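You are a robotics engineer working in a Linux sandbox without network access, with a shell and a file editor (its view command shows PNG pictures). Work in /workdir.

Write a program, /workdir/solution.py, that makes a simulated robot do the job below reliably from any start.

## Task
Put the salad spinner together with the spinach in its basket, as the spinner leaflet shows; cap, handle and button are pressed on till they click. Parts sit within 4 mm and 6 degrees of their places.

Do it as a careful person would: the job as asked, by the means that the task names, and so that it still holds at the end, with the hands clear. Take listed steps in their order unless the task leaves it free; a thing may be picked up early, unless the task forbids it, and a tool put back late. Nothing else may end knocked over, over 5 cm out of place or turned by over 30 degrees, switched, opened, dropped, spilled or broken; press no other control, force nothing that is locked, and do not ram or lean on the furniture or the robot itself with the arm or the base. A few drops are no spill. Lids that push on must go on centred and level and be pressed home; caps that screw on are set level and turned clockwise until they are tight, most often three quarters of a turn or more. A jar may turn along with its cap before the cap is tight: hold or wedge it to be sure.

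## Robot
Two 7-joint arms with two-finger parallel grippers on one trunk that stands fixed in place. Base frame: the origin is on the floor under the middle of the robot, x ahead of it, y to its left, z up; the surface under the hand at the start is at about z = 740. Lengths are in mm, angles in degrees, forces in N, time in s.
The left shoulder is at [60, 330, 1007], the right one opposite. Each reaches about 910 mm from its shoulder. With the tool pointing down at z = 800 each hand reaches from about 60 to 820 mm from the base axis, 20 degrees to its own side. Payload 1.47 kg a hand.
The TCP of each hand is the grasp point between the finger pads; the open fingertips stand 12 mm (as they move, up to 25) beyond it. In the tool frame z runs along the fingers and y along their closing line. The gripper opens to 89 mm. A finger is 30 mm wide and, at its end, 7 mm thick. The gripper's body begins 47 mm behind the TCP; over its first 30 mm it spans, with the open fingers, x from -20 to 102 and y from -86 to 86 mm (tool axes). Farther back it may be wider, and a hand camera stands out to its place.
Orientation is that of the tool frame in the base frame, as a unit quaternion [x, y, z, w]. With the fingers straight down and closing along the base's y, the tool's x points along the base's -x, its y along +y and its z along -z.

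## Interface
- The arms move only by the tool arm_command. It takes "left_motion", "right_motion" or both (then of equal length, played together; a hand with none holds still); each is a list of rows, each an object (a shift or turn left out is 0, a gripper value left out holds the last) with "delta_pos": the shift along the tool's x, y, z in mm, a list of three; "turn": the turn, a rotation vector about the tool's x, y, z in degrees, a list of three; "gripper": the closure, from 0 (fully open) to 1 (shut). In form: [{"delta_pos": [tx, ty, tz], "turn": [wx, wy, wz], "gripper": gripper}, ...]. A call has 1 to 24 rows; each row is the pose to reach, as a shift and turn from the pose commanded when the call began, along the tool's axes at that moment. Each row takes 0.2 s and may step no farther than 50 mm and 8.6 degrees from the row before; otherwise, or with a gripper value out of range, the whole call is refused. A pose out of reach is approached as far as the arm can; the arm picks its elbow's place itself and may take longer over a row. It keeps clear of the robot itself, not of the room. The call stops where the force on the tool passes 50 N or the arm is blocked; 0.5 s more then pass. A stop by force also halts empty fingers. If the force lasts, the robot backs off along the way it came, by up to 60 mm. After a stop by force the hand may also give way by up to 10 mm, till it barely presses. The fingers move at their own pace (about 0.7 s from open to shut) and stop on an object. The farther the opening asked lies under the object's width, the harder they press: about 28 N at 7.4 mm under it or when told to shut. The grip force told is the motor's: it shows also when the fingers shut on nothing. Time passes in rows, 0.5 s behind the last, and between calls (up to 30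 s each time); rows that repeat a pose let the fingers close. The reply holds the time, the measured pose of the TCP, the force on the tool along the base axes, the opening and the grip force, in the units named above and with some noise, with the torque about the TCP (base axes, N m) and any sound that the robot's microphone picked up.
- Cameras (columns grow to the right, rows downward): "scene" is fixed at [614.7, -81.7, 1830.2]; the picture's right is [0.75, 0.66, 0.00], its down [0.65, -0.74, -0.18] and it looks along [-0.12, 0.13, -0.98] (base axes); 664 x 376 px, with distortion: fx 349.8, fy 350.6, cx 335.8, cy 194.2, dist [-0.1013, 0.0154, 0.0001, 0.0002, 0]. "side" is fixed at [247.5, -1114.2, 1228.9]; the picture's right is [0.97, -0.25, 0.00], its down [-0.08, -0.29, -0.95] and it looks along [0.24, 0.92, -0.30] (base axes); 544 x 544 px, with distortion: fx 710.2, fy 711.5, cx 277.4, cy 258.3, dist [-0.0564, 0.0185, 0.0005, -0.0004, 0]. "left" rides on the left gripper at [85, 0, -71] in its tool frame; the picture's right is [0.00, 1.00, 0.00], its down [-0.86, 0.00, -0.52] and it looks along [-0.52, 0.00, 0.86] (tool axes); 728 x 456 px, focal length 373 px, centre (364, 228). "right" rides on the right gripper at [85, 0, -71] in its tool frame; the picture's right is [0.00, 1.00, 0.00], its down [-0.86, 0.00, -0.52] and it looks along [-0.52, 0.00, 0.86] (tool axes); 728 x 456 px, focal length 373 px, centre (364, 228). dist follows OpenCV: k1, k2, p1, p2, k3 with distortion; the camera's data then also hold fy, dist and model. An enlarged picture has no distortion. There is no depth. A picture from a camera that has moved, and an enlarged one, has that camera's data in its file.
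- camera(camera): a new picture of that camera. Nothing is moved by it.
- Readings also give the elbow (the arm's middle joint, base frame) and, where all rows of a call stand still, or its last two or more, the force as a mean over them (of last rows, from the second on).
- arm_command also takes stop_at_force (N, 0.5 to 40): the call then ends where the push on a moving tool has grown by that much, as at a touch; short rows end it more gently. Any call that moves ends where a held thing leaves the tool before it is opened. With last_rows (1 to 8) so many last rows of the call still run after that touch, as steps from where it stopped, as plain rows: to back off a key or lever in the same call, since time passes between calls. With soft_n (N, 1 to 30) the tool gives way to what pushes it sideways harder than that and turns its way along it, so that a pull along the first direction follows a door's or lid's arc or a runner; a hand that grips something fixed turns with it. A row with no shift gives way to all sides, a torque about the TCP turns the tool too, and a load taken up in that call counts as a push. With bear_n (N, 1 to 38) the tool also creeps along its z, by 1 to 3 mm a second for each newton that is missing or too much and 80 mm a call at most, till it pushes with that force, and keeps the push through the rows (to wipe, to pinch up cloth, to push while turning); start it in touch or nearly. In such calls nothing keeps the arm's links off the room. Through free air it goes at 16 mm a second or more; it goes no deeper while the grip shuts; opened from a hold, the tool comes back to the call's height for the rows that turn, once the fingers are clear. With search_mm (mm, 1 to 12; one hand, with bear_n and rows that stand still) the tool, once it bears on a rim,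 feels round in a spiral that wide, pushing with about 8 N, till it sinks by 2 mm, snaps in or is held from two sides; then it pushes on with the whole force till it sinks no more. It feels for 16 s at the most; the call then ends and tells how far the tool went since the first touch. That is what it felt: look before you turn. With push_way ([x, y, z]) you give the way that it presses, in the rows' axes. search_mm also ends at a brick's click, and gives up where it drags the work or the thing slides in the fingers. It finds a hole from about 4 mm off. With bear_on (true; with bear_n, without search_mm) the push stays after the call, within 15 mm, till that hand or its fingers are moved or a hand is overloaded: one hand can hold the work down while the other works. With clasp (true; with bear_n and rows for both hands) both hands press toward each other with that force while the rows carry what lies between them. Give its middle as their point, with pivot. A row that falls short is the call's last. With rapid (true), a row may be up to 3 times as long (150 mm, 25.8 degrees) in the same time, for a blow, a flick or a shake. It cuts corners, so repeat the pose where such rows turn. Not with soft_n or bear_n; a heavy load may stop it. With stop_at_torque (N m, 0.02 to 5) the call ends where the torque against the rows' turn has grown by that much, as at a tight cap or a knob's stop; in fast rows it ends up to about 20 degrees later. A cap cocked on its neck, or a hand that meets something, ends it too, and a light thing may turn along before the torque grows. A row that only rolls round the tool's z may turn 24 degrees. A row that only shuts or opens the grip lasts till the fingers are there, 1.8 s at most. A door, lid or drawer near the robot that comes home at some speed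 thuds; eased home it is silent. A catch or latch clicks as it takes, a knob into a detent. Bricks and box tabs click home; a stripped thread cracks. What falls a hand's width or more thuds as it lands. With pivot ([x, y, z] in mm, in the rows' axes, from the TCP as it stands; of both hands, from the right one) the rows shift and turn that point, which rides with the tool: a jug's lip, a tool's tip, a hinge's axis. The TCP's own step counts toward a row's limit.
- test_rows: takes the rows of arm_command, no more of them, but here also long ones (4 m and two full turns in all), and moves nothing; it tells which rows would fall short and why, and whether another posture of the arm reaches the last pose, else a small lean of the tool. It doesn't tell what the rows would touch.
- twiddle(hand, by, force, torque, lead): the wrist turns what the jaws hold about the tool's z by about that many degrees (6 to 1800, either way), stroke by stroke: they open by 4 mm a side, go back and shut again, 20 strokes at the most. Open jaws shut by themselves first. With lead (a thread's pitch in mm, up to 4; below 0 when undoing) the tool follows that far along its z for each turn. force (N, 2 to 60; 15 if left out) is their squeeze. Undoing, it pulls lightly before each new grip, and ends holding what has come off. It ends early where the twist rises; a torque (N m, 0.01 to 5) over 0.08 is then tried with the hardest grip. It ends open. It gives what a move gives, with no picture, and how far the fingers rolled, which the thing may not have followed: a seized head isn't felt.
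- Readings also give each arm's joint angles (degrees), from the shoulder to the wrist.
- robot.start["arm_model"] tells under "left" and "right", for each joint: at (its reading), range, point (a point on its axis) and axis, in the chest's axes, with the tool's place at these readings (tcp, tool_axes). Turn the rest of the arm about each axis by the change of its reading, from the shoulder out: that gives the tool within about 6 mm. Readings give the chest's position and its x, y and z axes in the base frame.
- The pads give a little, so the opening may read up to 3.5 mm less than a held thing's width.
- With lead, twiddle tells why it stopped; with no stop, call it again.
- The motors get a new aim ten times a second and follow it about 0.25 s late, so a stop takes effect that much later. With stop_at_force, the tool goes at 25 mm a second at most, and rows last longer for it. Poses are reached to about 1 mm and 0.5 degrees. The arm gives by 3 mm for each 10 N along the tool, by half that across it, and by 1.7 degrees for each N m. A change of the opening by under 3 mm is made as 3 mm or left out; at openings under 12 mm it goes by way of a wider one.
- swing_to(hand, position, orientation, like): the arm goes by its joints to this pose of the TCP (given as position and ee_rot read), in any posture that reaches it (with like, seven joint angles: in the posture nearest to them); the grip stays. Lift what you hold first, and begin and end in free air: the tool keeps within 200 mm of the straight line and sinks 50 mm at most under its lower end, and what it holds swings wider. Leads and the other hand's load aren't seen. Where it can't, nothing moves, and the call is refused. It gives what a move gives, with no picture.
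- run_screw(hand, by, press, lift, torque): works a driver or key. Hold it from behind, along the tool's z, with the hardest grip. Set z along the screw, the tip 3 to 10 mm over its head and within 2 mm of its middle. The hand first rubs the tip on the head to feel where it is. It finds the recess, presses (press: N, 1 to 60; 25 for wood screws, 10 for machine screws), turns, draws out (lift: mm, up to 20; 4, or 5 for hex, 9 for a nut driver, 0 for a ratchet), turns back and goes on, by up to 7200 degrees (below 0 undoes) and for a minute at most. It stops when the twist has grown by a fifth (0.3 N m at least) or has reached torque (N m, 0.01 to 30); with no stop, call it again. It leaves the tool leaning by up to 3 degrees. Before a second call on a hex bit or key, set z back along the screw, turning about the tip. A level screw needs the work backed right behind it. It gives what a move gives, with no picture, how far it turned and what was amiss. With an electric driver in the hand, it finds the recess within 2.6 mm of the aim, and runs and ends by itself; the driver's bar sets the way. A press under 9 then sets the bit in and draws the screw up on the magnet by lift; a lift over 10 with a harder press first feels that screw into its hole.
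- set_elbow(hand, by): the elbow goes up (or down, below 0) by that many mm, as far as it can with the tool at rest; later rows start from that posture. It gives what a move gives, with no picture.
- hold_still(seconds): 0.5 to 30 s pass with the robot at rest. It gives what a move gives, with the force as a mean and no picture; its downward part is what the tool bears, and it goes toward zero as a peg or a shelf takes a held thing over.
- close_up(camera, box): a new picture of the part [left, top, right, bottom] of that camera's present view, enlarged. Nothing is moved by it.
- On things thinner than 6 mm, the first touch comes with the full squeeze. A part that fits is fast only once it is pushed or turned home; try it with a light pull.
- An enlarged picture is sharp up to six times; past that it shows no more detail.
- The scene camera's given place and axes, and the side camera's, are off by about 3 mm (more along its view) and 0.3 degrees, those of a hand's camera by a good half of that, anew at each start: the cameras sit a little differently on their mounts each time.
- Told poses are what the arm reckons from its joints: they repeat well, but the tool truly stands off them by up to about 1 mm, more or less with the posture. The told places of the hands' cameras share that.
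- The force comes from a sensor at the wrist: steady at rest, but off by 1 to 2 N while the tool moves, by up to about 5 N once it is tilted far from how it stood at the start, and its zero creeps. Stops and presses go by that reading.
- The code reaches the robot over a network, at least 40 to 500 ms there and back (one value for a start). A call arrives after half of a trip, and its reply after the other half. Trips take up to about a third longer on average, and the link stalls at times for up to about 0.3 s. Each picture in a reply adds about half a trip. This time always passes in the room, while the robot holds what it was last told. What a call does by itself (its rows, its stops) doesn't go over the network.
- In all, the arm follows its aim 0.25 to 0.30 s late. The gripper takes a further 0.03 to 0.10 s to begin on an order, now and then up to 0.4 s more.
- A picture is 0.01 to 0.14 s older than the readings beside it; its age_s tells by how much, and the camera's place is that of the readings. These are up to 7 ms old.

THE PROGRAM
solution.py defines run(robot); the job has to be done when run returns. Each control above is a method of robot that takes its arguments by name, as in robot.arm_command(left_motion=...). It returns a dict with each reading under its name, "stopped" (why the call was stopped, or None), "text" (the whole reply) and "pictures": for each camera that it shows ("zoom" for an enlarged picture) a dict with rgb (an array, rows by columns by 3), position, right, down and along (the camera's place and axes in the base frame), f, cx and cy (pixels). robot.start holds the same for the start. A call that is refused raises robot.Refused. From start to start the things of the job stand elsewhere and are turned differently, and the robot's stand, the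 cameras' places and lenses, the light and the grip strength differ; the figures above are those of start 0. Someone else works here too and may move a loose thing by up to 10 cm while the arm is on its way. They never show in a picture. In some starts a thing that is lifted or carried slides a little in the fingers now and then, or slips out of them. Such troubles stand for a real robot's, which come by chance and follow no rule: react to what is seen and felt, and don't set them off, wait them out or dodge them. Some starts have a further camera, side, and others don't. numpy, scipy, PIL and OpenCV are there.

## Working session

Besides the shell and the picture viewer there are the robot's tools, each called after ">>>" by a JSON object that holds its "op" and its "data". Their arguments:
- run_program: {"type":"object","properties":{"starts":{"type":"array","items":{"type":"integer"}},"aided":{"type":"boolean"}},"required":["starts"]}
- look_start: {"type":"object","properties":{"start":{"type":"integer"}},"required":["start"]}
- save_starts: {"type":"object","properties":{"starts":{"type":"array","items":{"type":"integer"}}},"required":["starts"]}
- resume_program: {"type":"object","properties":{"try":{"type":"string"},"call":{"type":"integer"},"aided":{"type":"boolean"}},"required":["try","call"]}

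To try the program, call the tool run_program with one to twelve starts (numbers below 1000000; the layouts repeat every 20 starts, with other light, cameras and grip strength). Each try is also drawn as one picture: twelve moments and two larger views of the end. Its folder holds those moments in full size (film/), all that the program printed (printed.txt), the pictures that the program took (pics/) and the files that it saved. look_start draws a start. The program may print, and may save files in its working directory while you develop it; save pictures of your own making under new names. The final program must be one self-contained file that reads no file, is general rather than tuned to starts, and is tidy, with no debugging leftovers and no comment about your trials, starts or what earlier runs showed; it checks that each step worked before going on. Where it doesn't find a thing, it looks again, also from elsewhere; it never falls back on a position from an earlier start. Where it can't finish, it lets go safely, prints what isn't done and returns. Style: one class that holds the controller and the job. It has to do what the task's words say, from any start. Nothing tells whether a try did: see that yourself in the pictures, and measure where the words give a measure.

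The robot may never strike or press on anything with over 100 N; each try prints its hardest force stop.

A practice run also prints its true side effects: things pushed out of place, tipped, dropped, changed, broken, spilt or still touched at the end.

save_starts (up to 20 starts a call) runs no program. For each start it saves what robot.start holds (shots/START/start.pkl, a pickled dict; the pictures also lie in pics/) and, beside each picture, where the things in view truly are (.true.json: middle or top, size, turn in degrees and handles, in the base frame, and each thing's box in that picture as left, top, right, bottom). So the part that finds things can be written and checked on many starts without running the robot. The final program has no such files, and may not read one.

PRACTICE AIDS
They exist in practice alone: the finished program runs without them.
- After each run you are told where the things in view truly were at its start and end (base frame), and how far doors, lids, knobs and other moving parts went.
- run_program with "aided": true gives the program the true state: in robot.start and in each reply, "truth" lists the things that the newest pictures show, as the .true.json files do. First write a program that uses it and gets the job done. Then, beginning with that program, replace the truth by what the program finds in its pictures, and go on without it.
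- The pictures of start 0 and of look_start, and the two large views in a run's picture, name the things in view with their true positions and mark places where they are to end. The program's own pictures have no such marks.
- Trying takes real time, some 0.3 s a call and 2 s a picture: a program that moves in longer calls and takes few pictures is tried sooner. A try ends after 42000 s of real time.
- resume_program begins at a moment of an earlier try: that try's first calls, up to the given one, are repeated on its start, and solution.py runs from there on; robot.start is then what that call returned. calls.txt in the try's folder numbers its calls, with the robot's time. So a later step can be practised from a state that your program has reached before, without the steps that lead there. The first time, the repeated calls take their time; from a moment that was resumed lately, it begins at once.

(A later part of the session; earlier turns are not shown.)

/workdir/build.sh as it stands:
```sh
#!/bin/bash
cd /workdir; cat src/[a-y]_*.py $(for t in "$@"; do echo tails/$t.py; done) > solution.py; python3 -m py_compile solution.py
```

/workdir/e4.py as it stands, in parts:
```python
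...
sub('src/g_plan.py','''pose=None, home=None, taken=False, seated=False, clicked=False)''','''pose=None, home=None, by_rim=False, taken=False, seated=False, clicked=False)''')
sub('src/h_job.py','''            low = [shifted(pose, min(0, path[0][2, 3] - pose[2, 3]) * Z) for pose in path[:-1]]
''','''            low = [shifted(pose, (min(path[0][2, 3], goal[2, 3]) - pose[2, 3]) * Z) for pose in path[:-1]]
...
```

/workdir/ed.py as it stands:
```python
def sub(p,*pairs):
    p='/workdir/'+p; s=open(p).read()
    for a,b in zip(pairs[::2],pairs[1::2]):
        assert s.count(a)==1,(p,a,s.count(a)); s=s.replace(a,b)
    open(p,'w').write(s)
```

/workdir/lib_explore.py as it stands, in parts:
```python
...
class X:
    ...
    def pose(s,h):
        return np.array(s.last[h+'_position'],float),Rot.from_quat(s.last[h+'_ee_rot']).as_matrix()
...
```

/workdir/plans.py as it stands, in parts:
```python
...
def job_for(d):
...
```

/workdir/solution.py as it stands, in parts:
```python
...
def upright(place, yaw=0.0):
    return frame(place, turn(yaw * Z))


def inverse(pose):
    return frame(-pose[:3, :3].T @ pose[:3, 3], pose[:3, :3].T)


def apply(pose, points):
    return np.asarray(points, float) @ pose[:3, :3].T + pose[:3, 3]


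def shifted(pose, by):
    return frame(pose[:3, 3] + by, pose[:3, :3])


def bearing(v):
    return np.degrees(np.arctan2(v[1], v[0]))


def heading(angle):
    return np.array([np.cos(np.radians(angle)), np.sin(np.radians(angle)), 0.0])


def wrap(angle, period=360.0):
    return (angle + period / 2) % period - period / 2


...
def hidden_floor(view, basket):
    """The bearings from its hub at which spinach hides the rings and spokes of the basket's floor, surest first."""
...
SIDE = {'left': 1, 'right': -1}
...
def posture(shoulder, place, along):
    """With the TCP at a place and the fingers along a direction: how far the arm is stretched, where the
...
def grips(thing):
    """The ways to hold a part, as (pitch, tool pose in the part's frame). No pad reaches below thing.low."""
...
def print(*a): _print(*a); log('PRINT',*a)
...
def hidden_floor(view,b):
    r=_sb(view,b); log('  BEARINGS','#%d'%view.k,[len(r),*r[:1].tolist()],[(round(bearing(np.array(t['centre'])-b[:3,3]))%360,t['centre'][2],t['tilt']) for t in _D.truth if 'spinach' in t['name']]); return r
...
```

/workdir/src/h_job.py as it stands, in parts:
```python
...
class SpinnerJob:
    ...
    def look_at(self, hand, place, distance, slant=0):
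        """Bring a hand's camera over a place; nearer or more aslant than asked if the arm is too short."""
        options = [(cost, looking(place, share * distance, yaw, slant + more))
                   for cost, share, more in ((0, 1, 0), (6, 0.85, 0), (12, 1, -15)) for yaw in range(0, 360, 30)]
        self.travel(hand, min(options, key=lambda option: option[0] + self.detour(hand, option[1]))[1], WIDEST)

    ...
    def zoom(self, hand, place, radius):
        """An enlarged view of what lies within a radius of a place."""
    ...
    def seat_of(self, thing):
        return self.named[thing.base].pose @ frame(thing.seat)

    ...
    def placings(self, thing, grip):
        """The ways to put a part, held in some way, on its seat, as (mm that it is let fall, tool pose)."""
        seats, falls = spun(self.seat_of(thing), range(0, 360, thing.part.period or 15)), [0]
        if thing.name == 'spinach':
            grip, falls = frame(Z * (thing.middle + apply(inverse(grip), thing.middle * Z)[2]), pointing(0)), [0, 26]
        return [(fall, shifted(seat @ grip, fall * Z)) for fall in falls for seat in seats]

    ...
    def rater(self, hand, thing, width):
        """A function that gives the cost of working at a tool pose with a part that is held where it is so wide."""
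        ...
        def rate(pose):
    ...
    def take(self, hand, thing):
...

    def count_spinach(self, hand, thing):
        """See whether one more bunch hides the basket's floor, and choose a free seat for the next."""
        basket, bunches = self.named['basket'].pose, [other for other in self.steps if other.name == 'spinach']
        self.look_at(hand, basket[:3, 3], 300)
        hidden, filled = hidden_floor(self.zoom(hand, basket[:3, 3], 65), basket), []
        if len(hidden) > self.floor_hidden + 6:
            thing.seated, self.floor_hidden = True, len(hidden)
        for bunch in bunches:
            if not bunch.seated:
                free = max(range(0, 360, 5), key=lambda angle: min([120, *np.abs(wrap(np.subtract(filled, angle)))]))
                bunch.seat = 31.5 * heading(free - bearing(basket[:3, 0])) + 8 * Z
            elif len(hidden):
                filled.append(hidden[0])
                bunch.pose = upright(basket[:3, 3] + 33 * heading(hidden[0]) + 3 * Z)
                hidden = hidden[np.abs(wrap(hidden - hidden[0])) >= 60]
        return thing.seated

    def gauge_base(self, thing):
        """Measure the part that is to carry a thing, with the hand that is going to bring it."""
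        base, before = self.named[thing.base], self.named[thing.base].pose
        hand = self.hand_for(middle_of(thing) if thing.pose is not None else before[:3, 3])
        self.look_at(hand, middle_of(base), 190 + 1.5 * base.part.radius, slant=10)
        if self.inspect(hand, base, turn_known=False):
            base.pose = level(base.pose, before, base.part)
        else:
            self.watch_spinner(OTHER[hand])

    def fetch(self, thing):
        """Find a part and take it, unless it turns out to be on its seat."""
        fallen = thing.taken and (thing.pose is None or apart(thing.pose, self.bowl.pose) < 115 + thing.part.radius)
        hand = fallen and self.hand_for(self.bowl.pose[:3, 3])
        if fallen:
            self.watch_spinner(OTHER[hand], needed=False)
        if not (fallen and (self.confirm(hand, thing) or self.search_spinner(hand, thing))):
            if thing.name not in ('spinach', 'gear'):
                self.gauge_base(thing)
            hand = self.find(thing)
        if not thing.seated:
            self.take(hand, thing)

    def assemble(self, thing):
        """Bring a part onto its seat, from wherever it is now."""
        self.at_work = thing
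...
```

```bash
cd /workdir && python3 - <<'E'
from ed import sub
s=open('src/h_job.py').read()
a=s.index("    def count_spinach("); b=s.index("    def gauge_base(")
s=s[:a]+'''    def bunches_in_basket(self):
        return [thing for thing in self.steps if thing.name == 'spinach' and thing.seated]

    def count_spinach(self, hand, thing):
        """See whether one more bunch hides the basket's floor, and note where the bunches lie."""
        basket = self.named['basket'].pose
        self.look_at(hand, basket[:3, 3], 300)
        hidden = hidden_floor(self.zoom(hand, basket[:3, 3], 65), basket)
        if len(hidden) > self.floor_hidden + 6:
            thing.seated, self.floor_hidden = True, len(hidden)
        for bunch in self.bunches_in_basket():
            if len(hidden):
                bunch.pose = upright(basket[:3, 3] + 33 * heading(hidden[0]) + 3 * Z)
                hidden = hidden[np.abs(wrap(hidden - hidden[0])) >= 60]
        return thing.seated

    def free_seat(self, hand):
        """The seat in the basket, within a hand's reach, that has the most room for a bunch of spinach."""
        basket = self.named['basket'].pose
        filled = [bearing((inverse(basket) @ bunch.pose)[:3, 3]) for bunch in self.bunches_in_basket()]

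        def room(angle):
            stretch = posture(self.shoulder[hand], apply(basket, 31.5 * heading(angle) + 172 * Z), -Z)[0]
            return min([120, *np.abs(wrap(np.subtract(filled, angle)))]) - 10 * max(0, stretch - 641)
        return 31.5 * heading(max(range(0, 360, 5), key=room)) + 8 * Z

'''+s[b:]
open('src/h_job.py','w').write(s)
sub('src/h_job.py','''        if not thing.seated:
            self.take(hand, thing)
''','''        if not thing.seated:
            if thing.name == 'spinach':
                thing.seat = self.free_seat(hand)
            self.take(hand, thing)
''')
E
./build.sh; awk 'length>120' solution.py | wc -l
cat > t59.py <<'E'
from plans import *
for n in sys.argv[1:]:
    j=job_for('shots/'+n); b=j.steps[0]; b.pose=j.seat_of(b); b.seated=True; S=j.steps[1:4]; start=[s.pose for s in S]
    grip=next(g for p,g in grips(Record(**{**vars(S[0]),'pose':np.eye(4)})) if p==0); out=[]
    for hand in SIDE:
      worst=0
      for first in (None,*range(0,360,45)):
        row=[]
        for s,p in zip(S,start): s.seated=False; s.pose=p
        for k,s in enumerate(S):
            if k==0 and first is not None: s.seat=33*heading(first+90)+8*Z; c=0
            else:
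                s.seat=j.free_seat(hand); rate=j.rater(hand,s,s.width); c=int(min(f+rate(p) for f,p in j.placings(s,grip)))
            row.append((round(bearing(s.seat)-90)%360,c)); s.pose=shifted(j.seat_of(s),-5*Z); s.seated=True; worst=max(worst,c)
        if first is None: out.append(row)
      out.append(worst)
    print(n,j.bowl.pose[:2,3],*out,flush=True)
E
python3 t59.py 18 4 5 7 8 13 3 9
```

```text
0
18 [609. -67.] [(270, 7), (30, 14), (150, 12)] 30 [(270, 4), (30, 12), (150, 12)] 27
4 [642. -23.] [(30, 15), (150, 12), (265, 15)] 30 [(270, 4), (30, 14), (150, 12)] 29
5 [643.  36.] [(270, 4), (30, 12), (150, 12)] 29 [(270, 4), (110, 15), (190, 27)] 30
7 [407. -25.] [(270, 4), (30, 12), (150, 12)] 27 [(270, 4), (30, 12), (150, 12)] 27
8 [565. 113.] [(270, 4), (30, 12), (150, 12)] 27 [(270, 4), (80, 15), (175, 27)] 30
13 [632.  31.] [(270, 4), (30, 12), (150, 12)] 28 [(270, 4), (85, 15), (175, 27)] 30
3 [620.  25.] [(270, 4), (30, 12), (150, 12)] 27 [(270, 4), (30, 15), (150, 12)] 30
9 [611.  83.] [(270, 4), (30, 12), (150, 12)] 27 [(270, 4), (115, 15), (190, 27)] 30
```

```bash
cd /workdir && ./build.sh && md5sum solution.py && rm -rf src_052 && cp -r src src_052
```

```text
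2a5cb8f322e3de64c2cd84f05f53751b  solution.py
```

>>> {"op": "run_program", "data": {"starts": [703,718,704,702,705,706,707,710,713,717]}}

```text
start 703: the program ran to its end; ended at 736 s after 398 calls; force stops 0; side effects: none; picture: runs/052_start703/film.png
truly, at the start (base frame, mm): spinner bowl middle [620.0, 25.0, 788.0], turned -95.0 degrees; spinner basket middle [651.0, 256.0, 780.0], turned -85.0 degrees; bunch of fresh spinach middle [681.0, 406.0, 764.0], turned -85.0 degrees; bunch of fresh spinach middle [615.0, 381.0, 764.0], turned -25.0 degrees; bunch of fresh spinach middle [528.0, 210.0, 764.0], turned 118.0 degrees; drive disc middle [509.0, 349.0, 765.0], turned -85.0 degrees; spinner lid middle [651.0, -198.0, 760.0], turned -90.0 degrees; small gear middle [587.0, -338.0, 752.0], turned -128.0 degrees; crank wheel middle [491.0, -133.0, 757.0], turned -120.0 degrees; axle cap middle [633.0, -340.0, 751.0], turned -90.0 degrees; crank handle middle [532.0, -249.0, 755.0], turned -153.0 degrees; brake button middle [681.0, -348.0, 759.0], turned 99.0 degrees; grey tray middle [581.0, 303.0, 745.0], turned -85.0 degrees; grey tray middle [598.0, -240.0, 745.0], turned -90.0 degrees
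truly, at the end (base frame, mm): spinner bowl middle [621.0, 25.0, 788.0], turned -95.0 degrees; spinner basket middle [621.0, 24.0, 784.0], turned -85.0 degrees; bunch of fresh spinach middle [592.0, 38.0, 771.0], turned -99.0 degrees; bunch of fresh spinach middle [650.0, 39.0, 771.0], turned -56.0 degrees; bunch of fresh spinach middle [621.0, -9.0, 771.0], turned 105.0 degrees; drive disc middle [621.0, 24.0, 835.0], turned -89.0 degrees; spinner lid middle [619.0, 24.0, 846.0], turned -91.0 degrees; small gear middle [621.0, 24.0, 847.0], turned -89.0 degrees; crank wheel middle [619.0, -18.0, 853.0], turned -91.0 degrees; axle cap middle [619.0, -18.0, 861.0], turned -16.0 degrees; crank handle middle [619.0, -39.0, 871.0], turned -81.0 degrees; brake button middle [620.0, 74.0, 855.0], turned 98.0 degrees; grey tray middle [598.0, -240.0, 745.0], turned -90.0 degrees; grey tray middle [581.0, 302.0, 745.0], turned -85.0 degrees; spinner leaflet middle [878.0, 135.0, 873.0], turned -86.0 degrees
Trying again: the spinach is no longer where it was.
Trying again: the handle must first be set down in a better pose.
The salad spinner is together.

start 718: the program ran to its end; ended at 755 s after 385 calls; force stops 0; side effects: none; picture: runs/052_start718/film.png
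truly, at the start (base frame, mm): spinner bowl middle [609.0, -67.0, 788.0], turned 6.0 degrees; spinner basket middle [714.0, 148.0, 780.0], turned -90.0 degrees; bunch of fresh spinach middle [822.0, 353.0, 760.0], turned -165.0 degrees; bunch of fresh spinach middle [756.0, 292.0, 764.0], turned -69.0 degrees; bunch of fresh spinach middle [553.0, 110.0, 764.0], turned 30.0 degrees; drive disc middle [580.0, 252.0, 765.0], turned -90.0 degrees; spinner lid middle [701.0, -298.0, 760.0], turned -90.0 degrees; small gear middle [753.0, -440.0, 752.0], turned -90.0 degrees; crank wheel middle [528.0, -243.0, 757.0], turned -112.0 degrees; axle cap middle [639.0, -459.0, 751.0], turned -17.0 degrees; crank handle middle [522.0, -330.0, 755.0], turned 145.0 degrees; brake button middle [701.0, -426.0, 759.0], turned 50.0 degrees; grey tray middle [648.0, -340.0, 745.0], turned -90.0 degrees; grey tray middle [648.0, 200.0, 745.0], turned -90.0 degrees
truly, at the end (base frame, mm): spinner bowl middle [609.0, -67.0, 788.0], turned 6.0 degrees; spinner basket middle [609.0, -67.0, 784.0], turned -89.0 degrees; bunch of fresh spinach middle [573.0, -50.0, 771.0], turned 172.0 degrees; bunch of fresh spinach middle [634.0, -48.0, 771.0], turned -100.0 degrees; bunch of fresh spinach middle [610.0, -98.0, 771.0], turned 14.0 degrees; drive disc middle [610.0, -67.0, 835.0], turned -91.0 degrees; spinner lid middle [609.0, -68.0, 846.0], turned -90.0 degrees; small gear middle [609.0, -67.0, 847.0], turned -1.0 degrees; crank wheel middle [608.0, -111.0, 853.0], turned -90.0 degrees; axle cap middle [608.0, -110.0, 861.0], turned 13.0 degrees; crank handle middle [608.0, -131.0, 871.0], turned 112.0 degrees; brake button middle [609.0, -18.0, 855.0], turned 49.0 degrees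; grey tray middle [648.0, 200.0, 745.0], turned -90.0 degrees; grey tray middle [648.0, -340.0, 745.0], turned -90.0 degrees
Trying again: the spinach is no longer where it was.
The salad spinner is together.

start 704: the program ran to its end; ended at 947 s after 581 calls; force stops 0; side effects: none; picture: runs/052_start704/film.png
truly, at the start (base frame, mm): spinner bowl middle [642.0, -23.0, 788.0], turned -89.0 degrees; spinner basket middle [695.0, 193.0, 780.0], turned -93.0 degrees; bunch of fresh spinach middle [745.0, 337.0, 764.0], turned -93.0 degrees; bunch of fresh spinach middle [676.0, 321.0, 764.0], turned -33.0 degrees; bunch of fresh spinach middle [579.0, 181.0, 764.0], turned 79.0 degrees; drive disc middle [567.0, 304.0, 765.0], turned -93.0 degrees; spinner lid middle [701.0, -248.0, 760.0], turned -90.0 degrees; small gear middle [654.0, -413.0, 752.0], turned 164.0 degrees; crank wheel middle [533.0, -196.0, 757.0], turned -132.0 degrees; axle cap middle [628.0, -367.0, 751.0], turned -75.0 degrees; crank handle middle [537.0, -271.0, 755.0], turned 84.0 degrees; brake button middle [578.0, -403.0, 759.0], turned 87.0 degrees; grey tray middle [632.0, 248.0, 745.0], turned -93.0 degrees
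truly, at the end (base frame, mm): spinner bowl middle [643.0, -23.0, 788.0], turned -89.0 degrees; spinner basket middle [642.0, -23.0, 784.0], turned -94.0 degrees; bunch of fresh spinach middle [668.0, -5.0, 771.0], turned -108.0 degrees; bunch of fresh spinach middle [613.0, -12.0, 771.0], turned -48.0 degrees; bunch of fresh spinach middle [640.0, -53.0, 771.0], turned 64.0 degrees; drive disc middle [642.0, -22.0, 835.0], turned -90.0 degrees; spinner lid middle [643.0, -24.0, 846.0], turned -90.0 degrees; small gear middle [642.0, -23.0, 847.0], turned -180.0 degrees; crank wheel middle [643.0, -67.0, 853.0], turned -90.0 degrees; axle cap middle [643.0, -67.0, 861.0], turned -31.0 degrees; crank handle middle [643.0, -88.0, 871.0], turned -55.0 degrees; brake button middle [726.0, 42.0, 755.0], turned 11.0 degrees; grey tray middle [648.0, -290.0, 745.0], turned -90.0 degrees; grey tray middle [632.0, 248.0, 745.0], turned -93.0 degrees; spinner leaflet middle [951.0, 52.0, 873.0], turned -86.0 degrees
Trying again: the lid has slipped out of the fingers.
Trying again: the cap has slipped out of the fingers.
Trying again: the button is not seen on its seat.
Trying again: there is no way to take the button.
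Trying again: there is no way to take the button.
Trying again: there is no way to take the button.
Trying again: there is no way to take the button.
Trying again: there is no way to take the button.
Trying again: there is no way to take the button.
Trying again: there is no way to take the button.
Trying again: there is no way to take the button.
Trying again: there is no way to take the button.
Trying again: there is no way to take the button.
Stopped because there is no way to take the button. Not yet in place: button

start 702: the program ran to its end; ended at 740 s after 443 calls; force stops 0; side effects: none; picture: runs/052_start702/film.png
truly, at the start (base frame, mm): spinner bowl middle [498.0, 76.0, 788.0], turned 101.0 degrees; spinner basket middle [564.0, 298.0, 780.0], turned -90.0 degrees; bunch of fresh spinach middle [680.0, 473.0, 760.0], turned -104.0 degrees; bunch of fresh spinach middle [547.0, 424.0, 764.0], turned 104.0 degrees; bunch of fresh spinach middle [442.0, 260.0, 764.0], turned 158.0 degrees; drive disc middle [430.0, 402.0, 765.0], turned -90.0 degrees; spinner lid middle [551.0, -148.0, 760.0], turned -90.0 degrees; small gear middle [494.0, -296.0, 752.0], turned -99.0 degrees; crank wheel middle [381.0, -141.0, 757.0], turned 79.0 degrees; axle cap middle [542.0, -271.0, 751.0], turned -23.0 degrees; crank handle middle [359.0, -228.0, 755.0], turned 93.0 degrees; brake button middle [417.0, -257.0, 759.0], turned -34.0 degrees; grey tray middle [498.0, 350.0, 745.0], turned -90.0 degrees; grey tray middle [498.0, -190.0, 745.0], turned -90.0 degrees
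truly, at the end (base frame, mm): spinner bowl middle [498.0, 75.0, 788.0], turned 101.0 degrees; spinner basket middle [499.0, 75.0, 784.0], turned -90.0 degrees; bunch of fresh spinach middle [474.0, 93.0, 771.0], turned -135.0 degrees; bunch of fresh spinach middle [524.0, 93.0, 771.0], turned 59.0 degrees; bunch of fresh spinach middle [497.0, 41.0, 771.0], turned 129.0 degrees; drive disc middle [497.0, 75.0, 835.0], turned -90.0 degrees; spinner lid middle [498.0, 74.0, 846.0], turned -91.0 degrees; small gear middle [497.0, 75.0, 847.0], turned -90.0 degrees; crank wheel middle [497.0, 31.0, 853.0], turned -94.0 degrees; axle cap middle [497.0, 31.0, 861.0], turned 39.0 degrees; crank handle middle [495.0, 10.0, 871.0], turned 121.0 degrees; brake button middle [499.0, 124.0, 855.0], turned -64.0 degrees; grey tray middle [499.0, -185.0, 745.0], turned -88.0 degrees; grey tray middle [498.0, 350.0, 745.0], turned -90.0 degrees; spinner leaflet middle [782.0, 34.0, 873.0], turned -92.0 degrees
Trying again: the disc has slipped out of the fingers.
Trying again: the cap has slipped out of the fingers.
Trying again: the tray's rim is caught with the handle.
Trying again: the right arm was stopped: out of reach.
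The salad spinner is together.

start 705: the program ran to its end; ended at 642 s after 382 calls; force stops 0; side effects: none; picture: runs/052_start705/film.png
truly, at the start (base frame, mm): spinner bowl middle [643.0, 36.0, 788.0], turned -94.0 degrees; spinner basket middle [708.0, 248.0, 780.0], turned -91.0 degrees; bunch of fresh spinach middle [776.0, 363.0, 764.0], turned -133.0 degrees; bunch of fresh spinach middle [684.0, 375.0, 764.0], turned -31.0 degrees; bunch of fresh spinach middle [526.0, 204.0, 764.0], turned -87.0 degrees; drive disc middle [576.0, 354.0, 765.0], turned -91.0 degrees; spinner lid middle [701.0, -198.0, 760.0], turned -90.0 degrees; small gear middle [706.0, -322.0, 752.0], turned -80.0 degrees; crank wheel middle [528.0, -136.0, 757.0], turned 105.0 degrees; axle cap middle [576.0, -307.0, 751.0], turned -47.0 degrees; crank handle middle [536.0, -295.0, 755.0], turned 78.0 degrees; brake button middle [626.0, -317.0, 759.0], turned 115.0 degrees; grey tray middle [648.0, -240.0, 745.0], turned -90.0 degrees; grey tray middle [643.0, 301.0, 745.0], turned -91.0 degrees
truly, at the end (base frame, mm): spinner bowl middle [643.0, 36.0, 788.0], turned -94.0 degrees; spinner basket middle [644.0, 36.0, 784.0], turned -91.0 degrees; bunch of fresh spinach middle [612.0, 55.0, 771.0], turned -168.0 degrees; bunch of fresh spinach middle [666.0, 56.0, 771.0], turned -60.0 degrees; bunch of fresh spinach middle [644.0, 2.0, 771.0], turned -103.0 degrees; drive disc middle [644.0, 36.0, 835.0], turned -89.0 degrees; spinner lid middle [642.0, 37.0, 846.0], turned -90.0 degrees; small gear middle [643.0, 36.0, 847.0], turned -89.0 degrees; crank wheel middle [643.0, -6.0, 853.0], turned -89.0 degrees; axle cap middle [642.0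, -6.0, 861.0], turned 27.0 degrees; crank handle middle [643.0, -26.0, 871.0], turned 143.0 degrees; brake button middle [642.0, 87.0, 855.0], turned 144.0 degrees; grey tray middle [648.0, -240.0, 745.0], turned -90.0 degrees; grey tray middle [643.0, 301.0, 745.0], turned -91.0 degrees; spinner leaflet middle [949.0, -26.0, 873.0], turned -89.0 degrees
Trying again: the wheel does not go onto its seat.
The salad spinner is together.

start 706: the program ran to its end; ended at 621 s after 381 calls; force stops 0; side effects: none; picture: runs/052_start706/film.png
truly, at the start (base frame, mm): spinner bowl middle [494.0, -16.0, 788.0], turned -108.0 degrees; spinner basket middle [614.0, 198.0, 780.0], turned -90.0 degrees; bunch of fresh spinach middle [656.0, 345.0, 764.0], turned -90.0 degrees; bunch of fresh spinach middle [588.0, 325.0, 764.0], turned -30.0 degrees; bunch of fresh spinach middle [442.0, 137.0, 764.0], turned -141.0 degrees; drive disc middle [480.0, 302.0, 765.0], turned -90.0 degrees; spinner lid middle [601.0, -248.0, 760.0], turned -90.0 degrees; small gear middle [545.0, -418.0, 752.0], turned 115.0 degrees; crank wheel middle [466.0, -207.0, 757.0], turned -169.0 degrees; axle cap middle [489.0, -330.0, 751.0], turned -12.0 degrees; crank handle middle [434.0, -328.0, 755.0], turned -163.0 degrees; brake button middle [488.0, -378.0, 759.0], turned 105.0 degrees; grey tray middle [548.0, -290.0, 745.0], turned -90.0 degrees; grey tray middle [548.0, 250.0, 745.0], turned -90.0 degrees
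truly, at the end (base frame, mm): spinner bowl middle [494.0, -16.0, 788.0], turned -108.0 degrees; spinner basket middle [495.0, -16.0, 784.0], turned -91.0 degrees; bunch of fresh spinach middle [473.0, 4.0, 771.0], turned -130.0 degrees; bunch of fresh spinach middle [493.0, -50.0, 771.0], turned -74.0 degrees; bunch of fresh spinach middle [524.0, -5.0, 771.0], turned 175.0 degrees; drive disc middle [495.0, -16.0, 835.0], turned -89.0 degrees; spinner lid middle [494.0, -16.0, 846.0], turned -91.0 degrees; small gear middle [495.0, -17.0, 847.0], turned 91.0 degrees; crank wheel middle [493.0, -59.0, 853.0], turned -91.0 degrees; axle cap middle [493.0, -59.0, 861.0], turned 17.0 degrees; crank handle middle [492.0, -80.0, 871.0], turned 143.0 degrees; brake button middle [495.0, 34.0, 855.0], turned 104.0 degrees; grey tray middle [548.0, 250.0, 745.0], turned -90.0 degrees; grey tray middle [548.0, -290.0, 745.0], turned -90.0 degrees; spinner leaflet middle [817.0, 67.0, 873.0], turned -91.0 degrees
Trying again: the spinach has slipped out of the fingers.
The salad spinner is together.

start 707: the program ran to its end; ended at 744 s after 419 calls; force stops 0; side effects: none; picture: runs/052_start707/film.png
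truly, at the start (base frame, mm): spinner bowl middle [407.0, -25.0, 788.0], turned 169.0 degrees; spinner basket middle [502.0, 197.0, 780.0], turned -88.0 degrees; bunch of fresh spinach middle [540.0, 345.0, 764.0], turned -88.0 degrees; bunch of fresh spinach middle [472.0, 323.0, 764.0], turned -28.0 degrees; bunch of fresh spinach middle [357.0, 169.0, 764.0], turned 81.0 degrees; drive disc middle [365.0, 297.0, 765.0], turned -88.0 degrees; spinner lid middle [501.0, -248.0, 760.0], turned -90.0 degrees; small gear middle [541.0, -389.0, 752.0], turned -168.0 degrees; crank wheel middle [338.0, -215.0, 757.0], turned -143.0 degrees; axle cap middle [501.0, -411.0, 751.0], turned 165.0 degrees; crank handle middle [321.0, -267.0, 755.0], turned 101.0 degrees; brake button middle [358.0, -416.0, 759.0], turned 49.0 degrees; grey tray middle [435.0, 247.0, 745.0], turned -88.0 degrees; grey tray middle [448.0, -290.0, 745.0], turned -90.0 degrees; spinner leaflet middle [742.0, 12.0, 873.0], turned -92.0 degrees
truly, at the end (base frame, mm): spinner bowl middle [407.0, -25.0, 788.0], turned 169.0 degrees; spinner basket middle [407.0, -25.0, 784.0], turned -88.0 degrees; bunch of fresh spinach middle [432.0, -6.0, 771.0], turned -135.0 degrees; bunch of fresh spinach middle [407.0, -56.0, 771.0], turned -88.0 degrees; bunch of fresh spinach middle [381.0, -6.0, 771.0], turned 68.0 degrees; drive disc middle [406.0, -25.0, 835.0], turned -89.0 degrees; spinner lid middle [407.0, -26.0, 846.0], turned -94.0 degrees; small gear middle [406.0, -26.0, 847.0], turned -89.0 degrees; crank wheel middle [403.0, -69.0, 853.0], turned -97.0 degrees; axle cap middle [404.0, -69.0, 861.0], turned -170.0 degrees; crank handle middle [401.0, -89.0, 871.0], turned -28.0 degrees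; brake button middle [411.0, 23.0, 855.0], turned 45.0 degrees; grey tray middle [435.0, 247.0, 745.0], turned -88.0 degrees; grey tray middle [448.0, -290.0, 745.0], turned -90.0 degrees
Trying again: the handle does not go onto its seat.
Trying again: the handle does not go onto its seat.
The salad spinner is together.

start 710: the program ran to its end; ended at 725 s after 413 calls; force stops 0; side effects: none; picture: runs/052_start710/film.png
truly, at the start (base frame, mm): spinner bowl middle [571.0, -12.0, 788.0], turned -82.0 degrees; spinner basket middle [608.0, 198.0, 780.0], turned -90.0 degrees; bunch of fresh spinach middle [650.0, 373.0, 764.0], turned 127.0 degrees; bunch of fresh spinach middle [582.0, 325.0, 764.0], turned -30.0 degrees; bunch of fresh spinach middle [474.0, 170.0, 764.0], turned -142.0 degrees; drive disc middle [474.0, 301.0, 765.0], turned -90.0 degrees; spinner lid middle [601.0, -248.0, 760.0], turned -90.0 degrees; small gear middle [534.0, -393.0, 752.0], turned -147.0 degrees; crank wheel middle [448.0, -210.0, 757.0], turned -50.0 degrees; axle cap middle [583.0, -390.0, 751.0], turned -90.0 degrees; crank handle middle [434.0, -358.0, 755.0], turned 0.0 degrees; brake button middle [664.0, -422.0, 759.0], turned 132.0 degrees; grey tray middle [542.0, 249.0, 745.0], turned -90.0 degrees; grey tray middle [548.0, -290.0, 745.0], turned -90.0 degrees
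truly, at the end (base frame, mm): spinner bowl middle [571.0, -12.0, 788.0], turned -82.0 degrees; spinner basket middle [571.0, -11.0, 784.0], turned -90.0 degrees; bunch of fresh spinach middle [545.0, 4.0, 771.0], turned 75.0 degrees; bunch of fresh spinach middle [571.0, -43.0, 771.0], turned -60.0 degrees; bunch of fresh spinach middle [597.0, 7.0, 771.0], turned -158.0 degrees; drive disc middle [571.0, -12.0, 835.0], turned -89.0 degrees; spinner lid middle [571.0, -13.0, 846.0], turned -90.0 degrees; small gear middle [571.0, -13.0, 847.0], turned -89.0 degrees; crank wheel middle [572.0, -56.0, 853.0], turned -88.0 degrees; axle cap middle [571.0, -55.0, 861.0], turned -76.0 degrees; crank handle middle [572.0, -76.0, 871.0], turned -114.0 degrees; brake button middle [571.0, 37.0, 855.0], turned 132.0 degrees; grey tray middle [542.0, 249.0, 745.0], turned -90.0 degrees; grey tray middle [548.0, -290.0, 745.0], turned -90.0 degrees; spinner leaflet middle [841.0, 30.0, 873.0], turned -93.0 degrees
Trying again: the spinach has slipped out of the fingers.
Trying again: the handle must first be set down in a better pose.
The salad spinner is together.

start 713: the program ran to its end; ended at 579 s after 369 calls; force stops 0; side effects: none; picture: runs/052_start713/film.png
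truly, at the start (base frame, mm): spinner bowl middle [632.0, 31.0, 788.0], turned 168.0 degrees; spinner basket middle [648.0, 253.0, 780.0], turned -88.0 degrees; bunch of fresh spinach middle [695.0, 365.0, 764.0], turned 98.0 degrees; bunch of fresh spinach middle [618.0, 379.0, 764.0], turned -28.0 degrees; bunch of fresh spinach middle [488.0, 210.0, 764.0], turned 32.0 degrees; drive disc middle [511.0, 353.0, 765.0], turned -88.0 degrees; spinner lid middle [651.0, -198.0, 760.0], turned -90.0 degrees; small gear middle [703.0, -340.0, 752.0], turned -90.0 degrees; crank wheel middle [498.0, -160.0, 757.0], turned -50.0 degrees; axle cap middle [658.0, -319.0, 751.0], turned -128.0 degrees; crank handle middle [532.0, -249.0, 755.0], turned -161.0 degrees; brake button middle [591.0, -319.0, 759.0], turned 108.0 degrees; grey tray middle [580.0, 303.0, 745.0], turned -88.0 degrees; grey tray middle [598.0, -240.0, 745.0], turned -90.0 degrees
truly, at the end (base frame, mm): spinner bowl middle [632.0, 31.0, 788.0], turned 168.0 degrees; spinner basket middle [631.0, 32.0, 784.0], turned -88.0 degrees; bunch of fresh spinach middle [604.0, 49.0, 771.0], turned 69.0 degrees; bunch of fresh spinach middle [658.0, 47.0, 771.0], turned -58.0 degrees; bunch of fresh spinach middle [631.0, 2.0, 771.0], turned 15.0 degrees; drive disc middle [631.0, 31.0, 835.0], turned -90.0 degrees; spinner lid middle [630.0, 30.0, 846.0], turned -90.0 degrees; small gear middle [631.0, 32.0, 847.0], turned -90.0 degrees; crank wheel middle [630.0, -13.0, 853.0], turned -92.0 degrees; axle cap middle [630.0, -13.0, 861.0], turned -98.0 degrees; crank handle middle [629.0, -34.0, 871.0], turned -54.0 degrees; brake button middle [631.0, 80.0, 855.0], turned 108.0 degrees; grey tray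 middle [598.0, -240.0, 745.0], turned -90.0 degrees; grey tray middle [580.0, 303.0, 745.0], turned -88.0 degrees; spinner leaflet middle [886.0, -26.0, 873.0], turned -84.0 degrees
The salad spinner is together.

start 717: the program ran to its end; ended at 686 s after 365 calls; force stops 0; side effects: none; picture: runs/052_start717/film.png
truly, at the start (base frame, mm): spinner bowl middle [429.0, 80.0, 788.0], turned -75.0 degrees; spinner basket middle [564.0, 298.0, 780.0], turned -90.0 degrees; bunch of fresh spinach middle [675.0, 489.0, 760.0], turned -160.0 degrees; bunch of fresh spinach middle [577.0, 474.0, 764.0], turned -142.0 degrees; bunch of fresh spinach middle [403.0, 260.0, 764.0], turned 30.0 degrees; drive disc middle [430.0, 402.0, 765.0], turned -90.0 degrees; spinner lid middle [535.0, -153.0, 760.0], turned -91.0 degrees; small gear middle [584.0, -295.0, 752.0], turned -91.0 degrees; crank wheel middle [383.0, -112.0, 757.0], turned -51.0 degrees; axle cap middle [529.0, -273.0, 751.0], turned -122.0 degrees; crank handle middle [345.0, -187.0, 755.0], turned 66.0 degrees; brake button middle [458.0, -273.0, 759.0], turned -116.0 degrees; grey tray middle [498.0, 350.0, 745.0], turned -90.0 degrees; grey tray middle [481.0, -194.0, 745.0], turned -91.0 degrees; spinner leaflet middle [805.0, 28.0, 873.0], turned -79.0 degrees
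truly, at the end (base frame, mm): spinner bowl middle [429.0, 80.0, 788.0], turned -75.0 degrees; spinner basket middle [430.0, 80.0, 784.0], turned -90.0 degrees; bunch of fresh spinach middle [401.0, 93.0, 771.0], turned 171.0 degrees; bunch of fresh spinach middle [430.0, 46.0, 771.0], turned 157.0 degrees; bunch of fresh spinach middle [456.0, 102.0, 771.0], turned 15.0 degrees; drive disc middle [430.0, 80.0, 835.0], turned -89.0 degrees; spinner lid middle [429.0, 79.0, 846.0], turned -90.0 degrees; small gear middle [430.0, 79.0, 847.0], turned -89.0 degrees; crank wheel middle [430.0, 37.0, 853.0], turned -89.0 degrees; axle cap middle [429.0, 37.0, 861.0], turned -77.0 degrees; crank handle middle [431.0, 16.0, 871.0], turned 126.0 degrees; brake button middle [429.0, 129.0, 855.0], turned -116.0 degrees; grey tray middle [481.0, -194.0, 745.0], turned -91.0 degrees; grey tray middle [498.0, 350.0, 745.0], turned -90.0 degrees
The salad spinner is together.
```

```bash
cd /workdir; cat > cm.py <<'E'
import glob,os,sys
r=sys.argv[1]; a,b=int(sys.argv[2]),int(sys.argv[3])
c=[l.split() for l in open(f'runs/{r}/calls.txt')]
P=[p for p in sorted((int(os.path.basename(f).split('_')[0]),os.path.basename(f)[:-5]) for f in glob.glob(f'runs/{r}/pics/*.json')) if p[0]>0]
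it=iter(P); out=[]; t=0
for x in c:
    n=next(it)[1] if x[-1] in('camera','close_up') else None
    if a<=int(x[0])<=b: out.append(f'[{x[0]}={n}]' if n else f'{x[-1][0]}{float(x[1])-t:.1f}')
    t=float(x[1])
print(*out)
E
python3 cm.py 052_start704 370 470
```

```text
a1.2 a2.8 a1.4 [373=420_zoom] a4.4 [375=422_right] [376=423_zoom] a2.6 a1.2 a5.0 [380=427_zoom] a1.2 a2.6 a1.0 a0.8 a1.0 a0.9 a4.5 [388=436_zoom] [389=437_zoom] a1.8 a1.0 a4.6 a1.0 a1.4 a1.2 a1.6 a1.2 [398=446_zoom] [399=447_zoom] a1.1 [401=449_zoom] a1.3 [403=451_right] [404=452_zoom] a3.1 [406=454_right] a2.2 [408=457_zoom] a3.2 [410=459_right] a4.9 a3.5 [413=462_left] [414=463_zoom] a4.8 [416=465_zoom] a3.0 [418=467_zoom] a1.8 [420=469_left] a1.3 [422=471_left] a1.8 [424=473_zoom] a2.7 [426=475_left] a2.5 [428=477_left] [429=478_zoom] a7.6 [431=481_zoom] a3.7 [433=483_zoom] a2.0 [435=485_right] [436=486_zoom] a2.9 [438=488_right] a2.2 [440=490_zoom] a2.7 [442=492_right] [443=493_zoom] a6.0 a3.4 [446=496_left] [447=497_zoom] a5.1 [449=499_zoom] a3.0 [451=501_zoom] a1.8 [453=504_left] a1.2 [455=506_left] a1.8 [457=508_zoom] a3.3 [459=510_left] a2.3 [461=512_left] [462=513_zoom] a6.9 [464=515_zoom] a3.6 [466=517_zoom] a1.9 [468=519_right] [469=520_zoom] a3.9
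```

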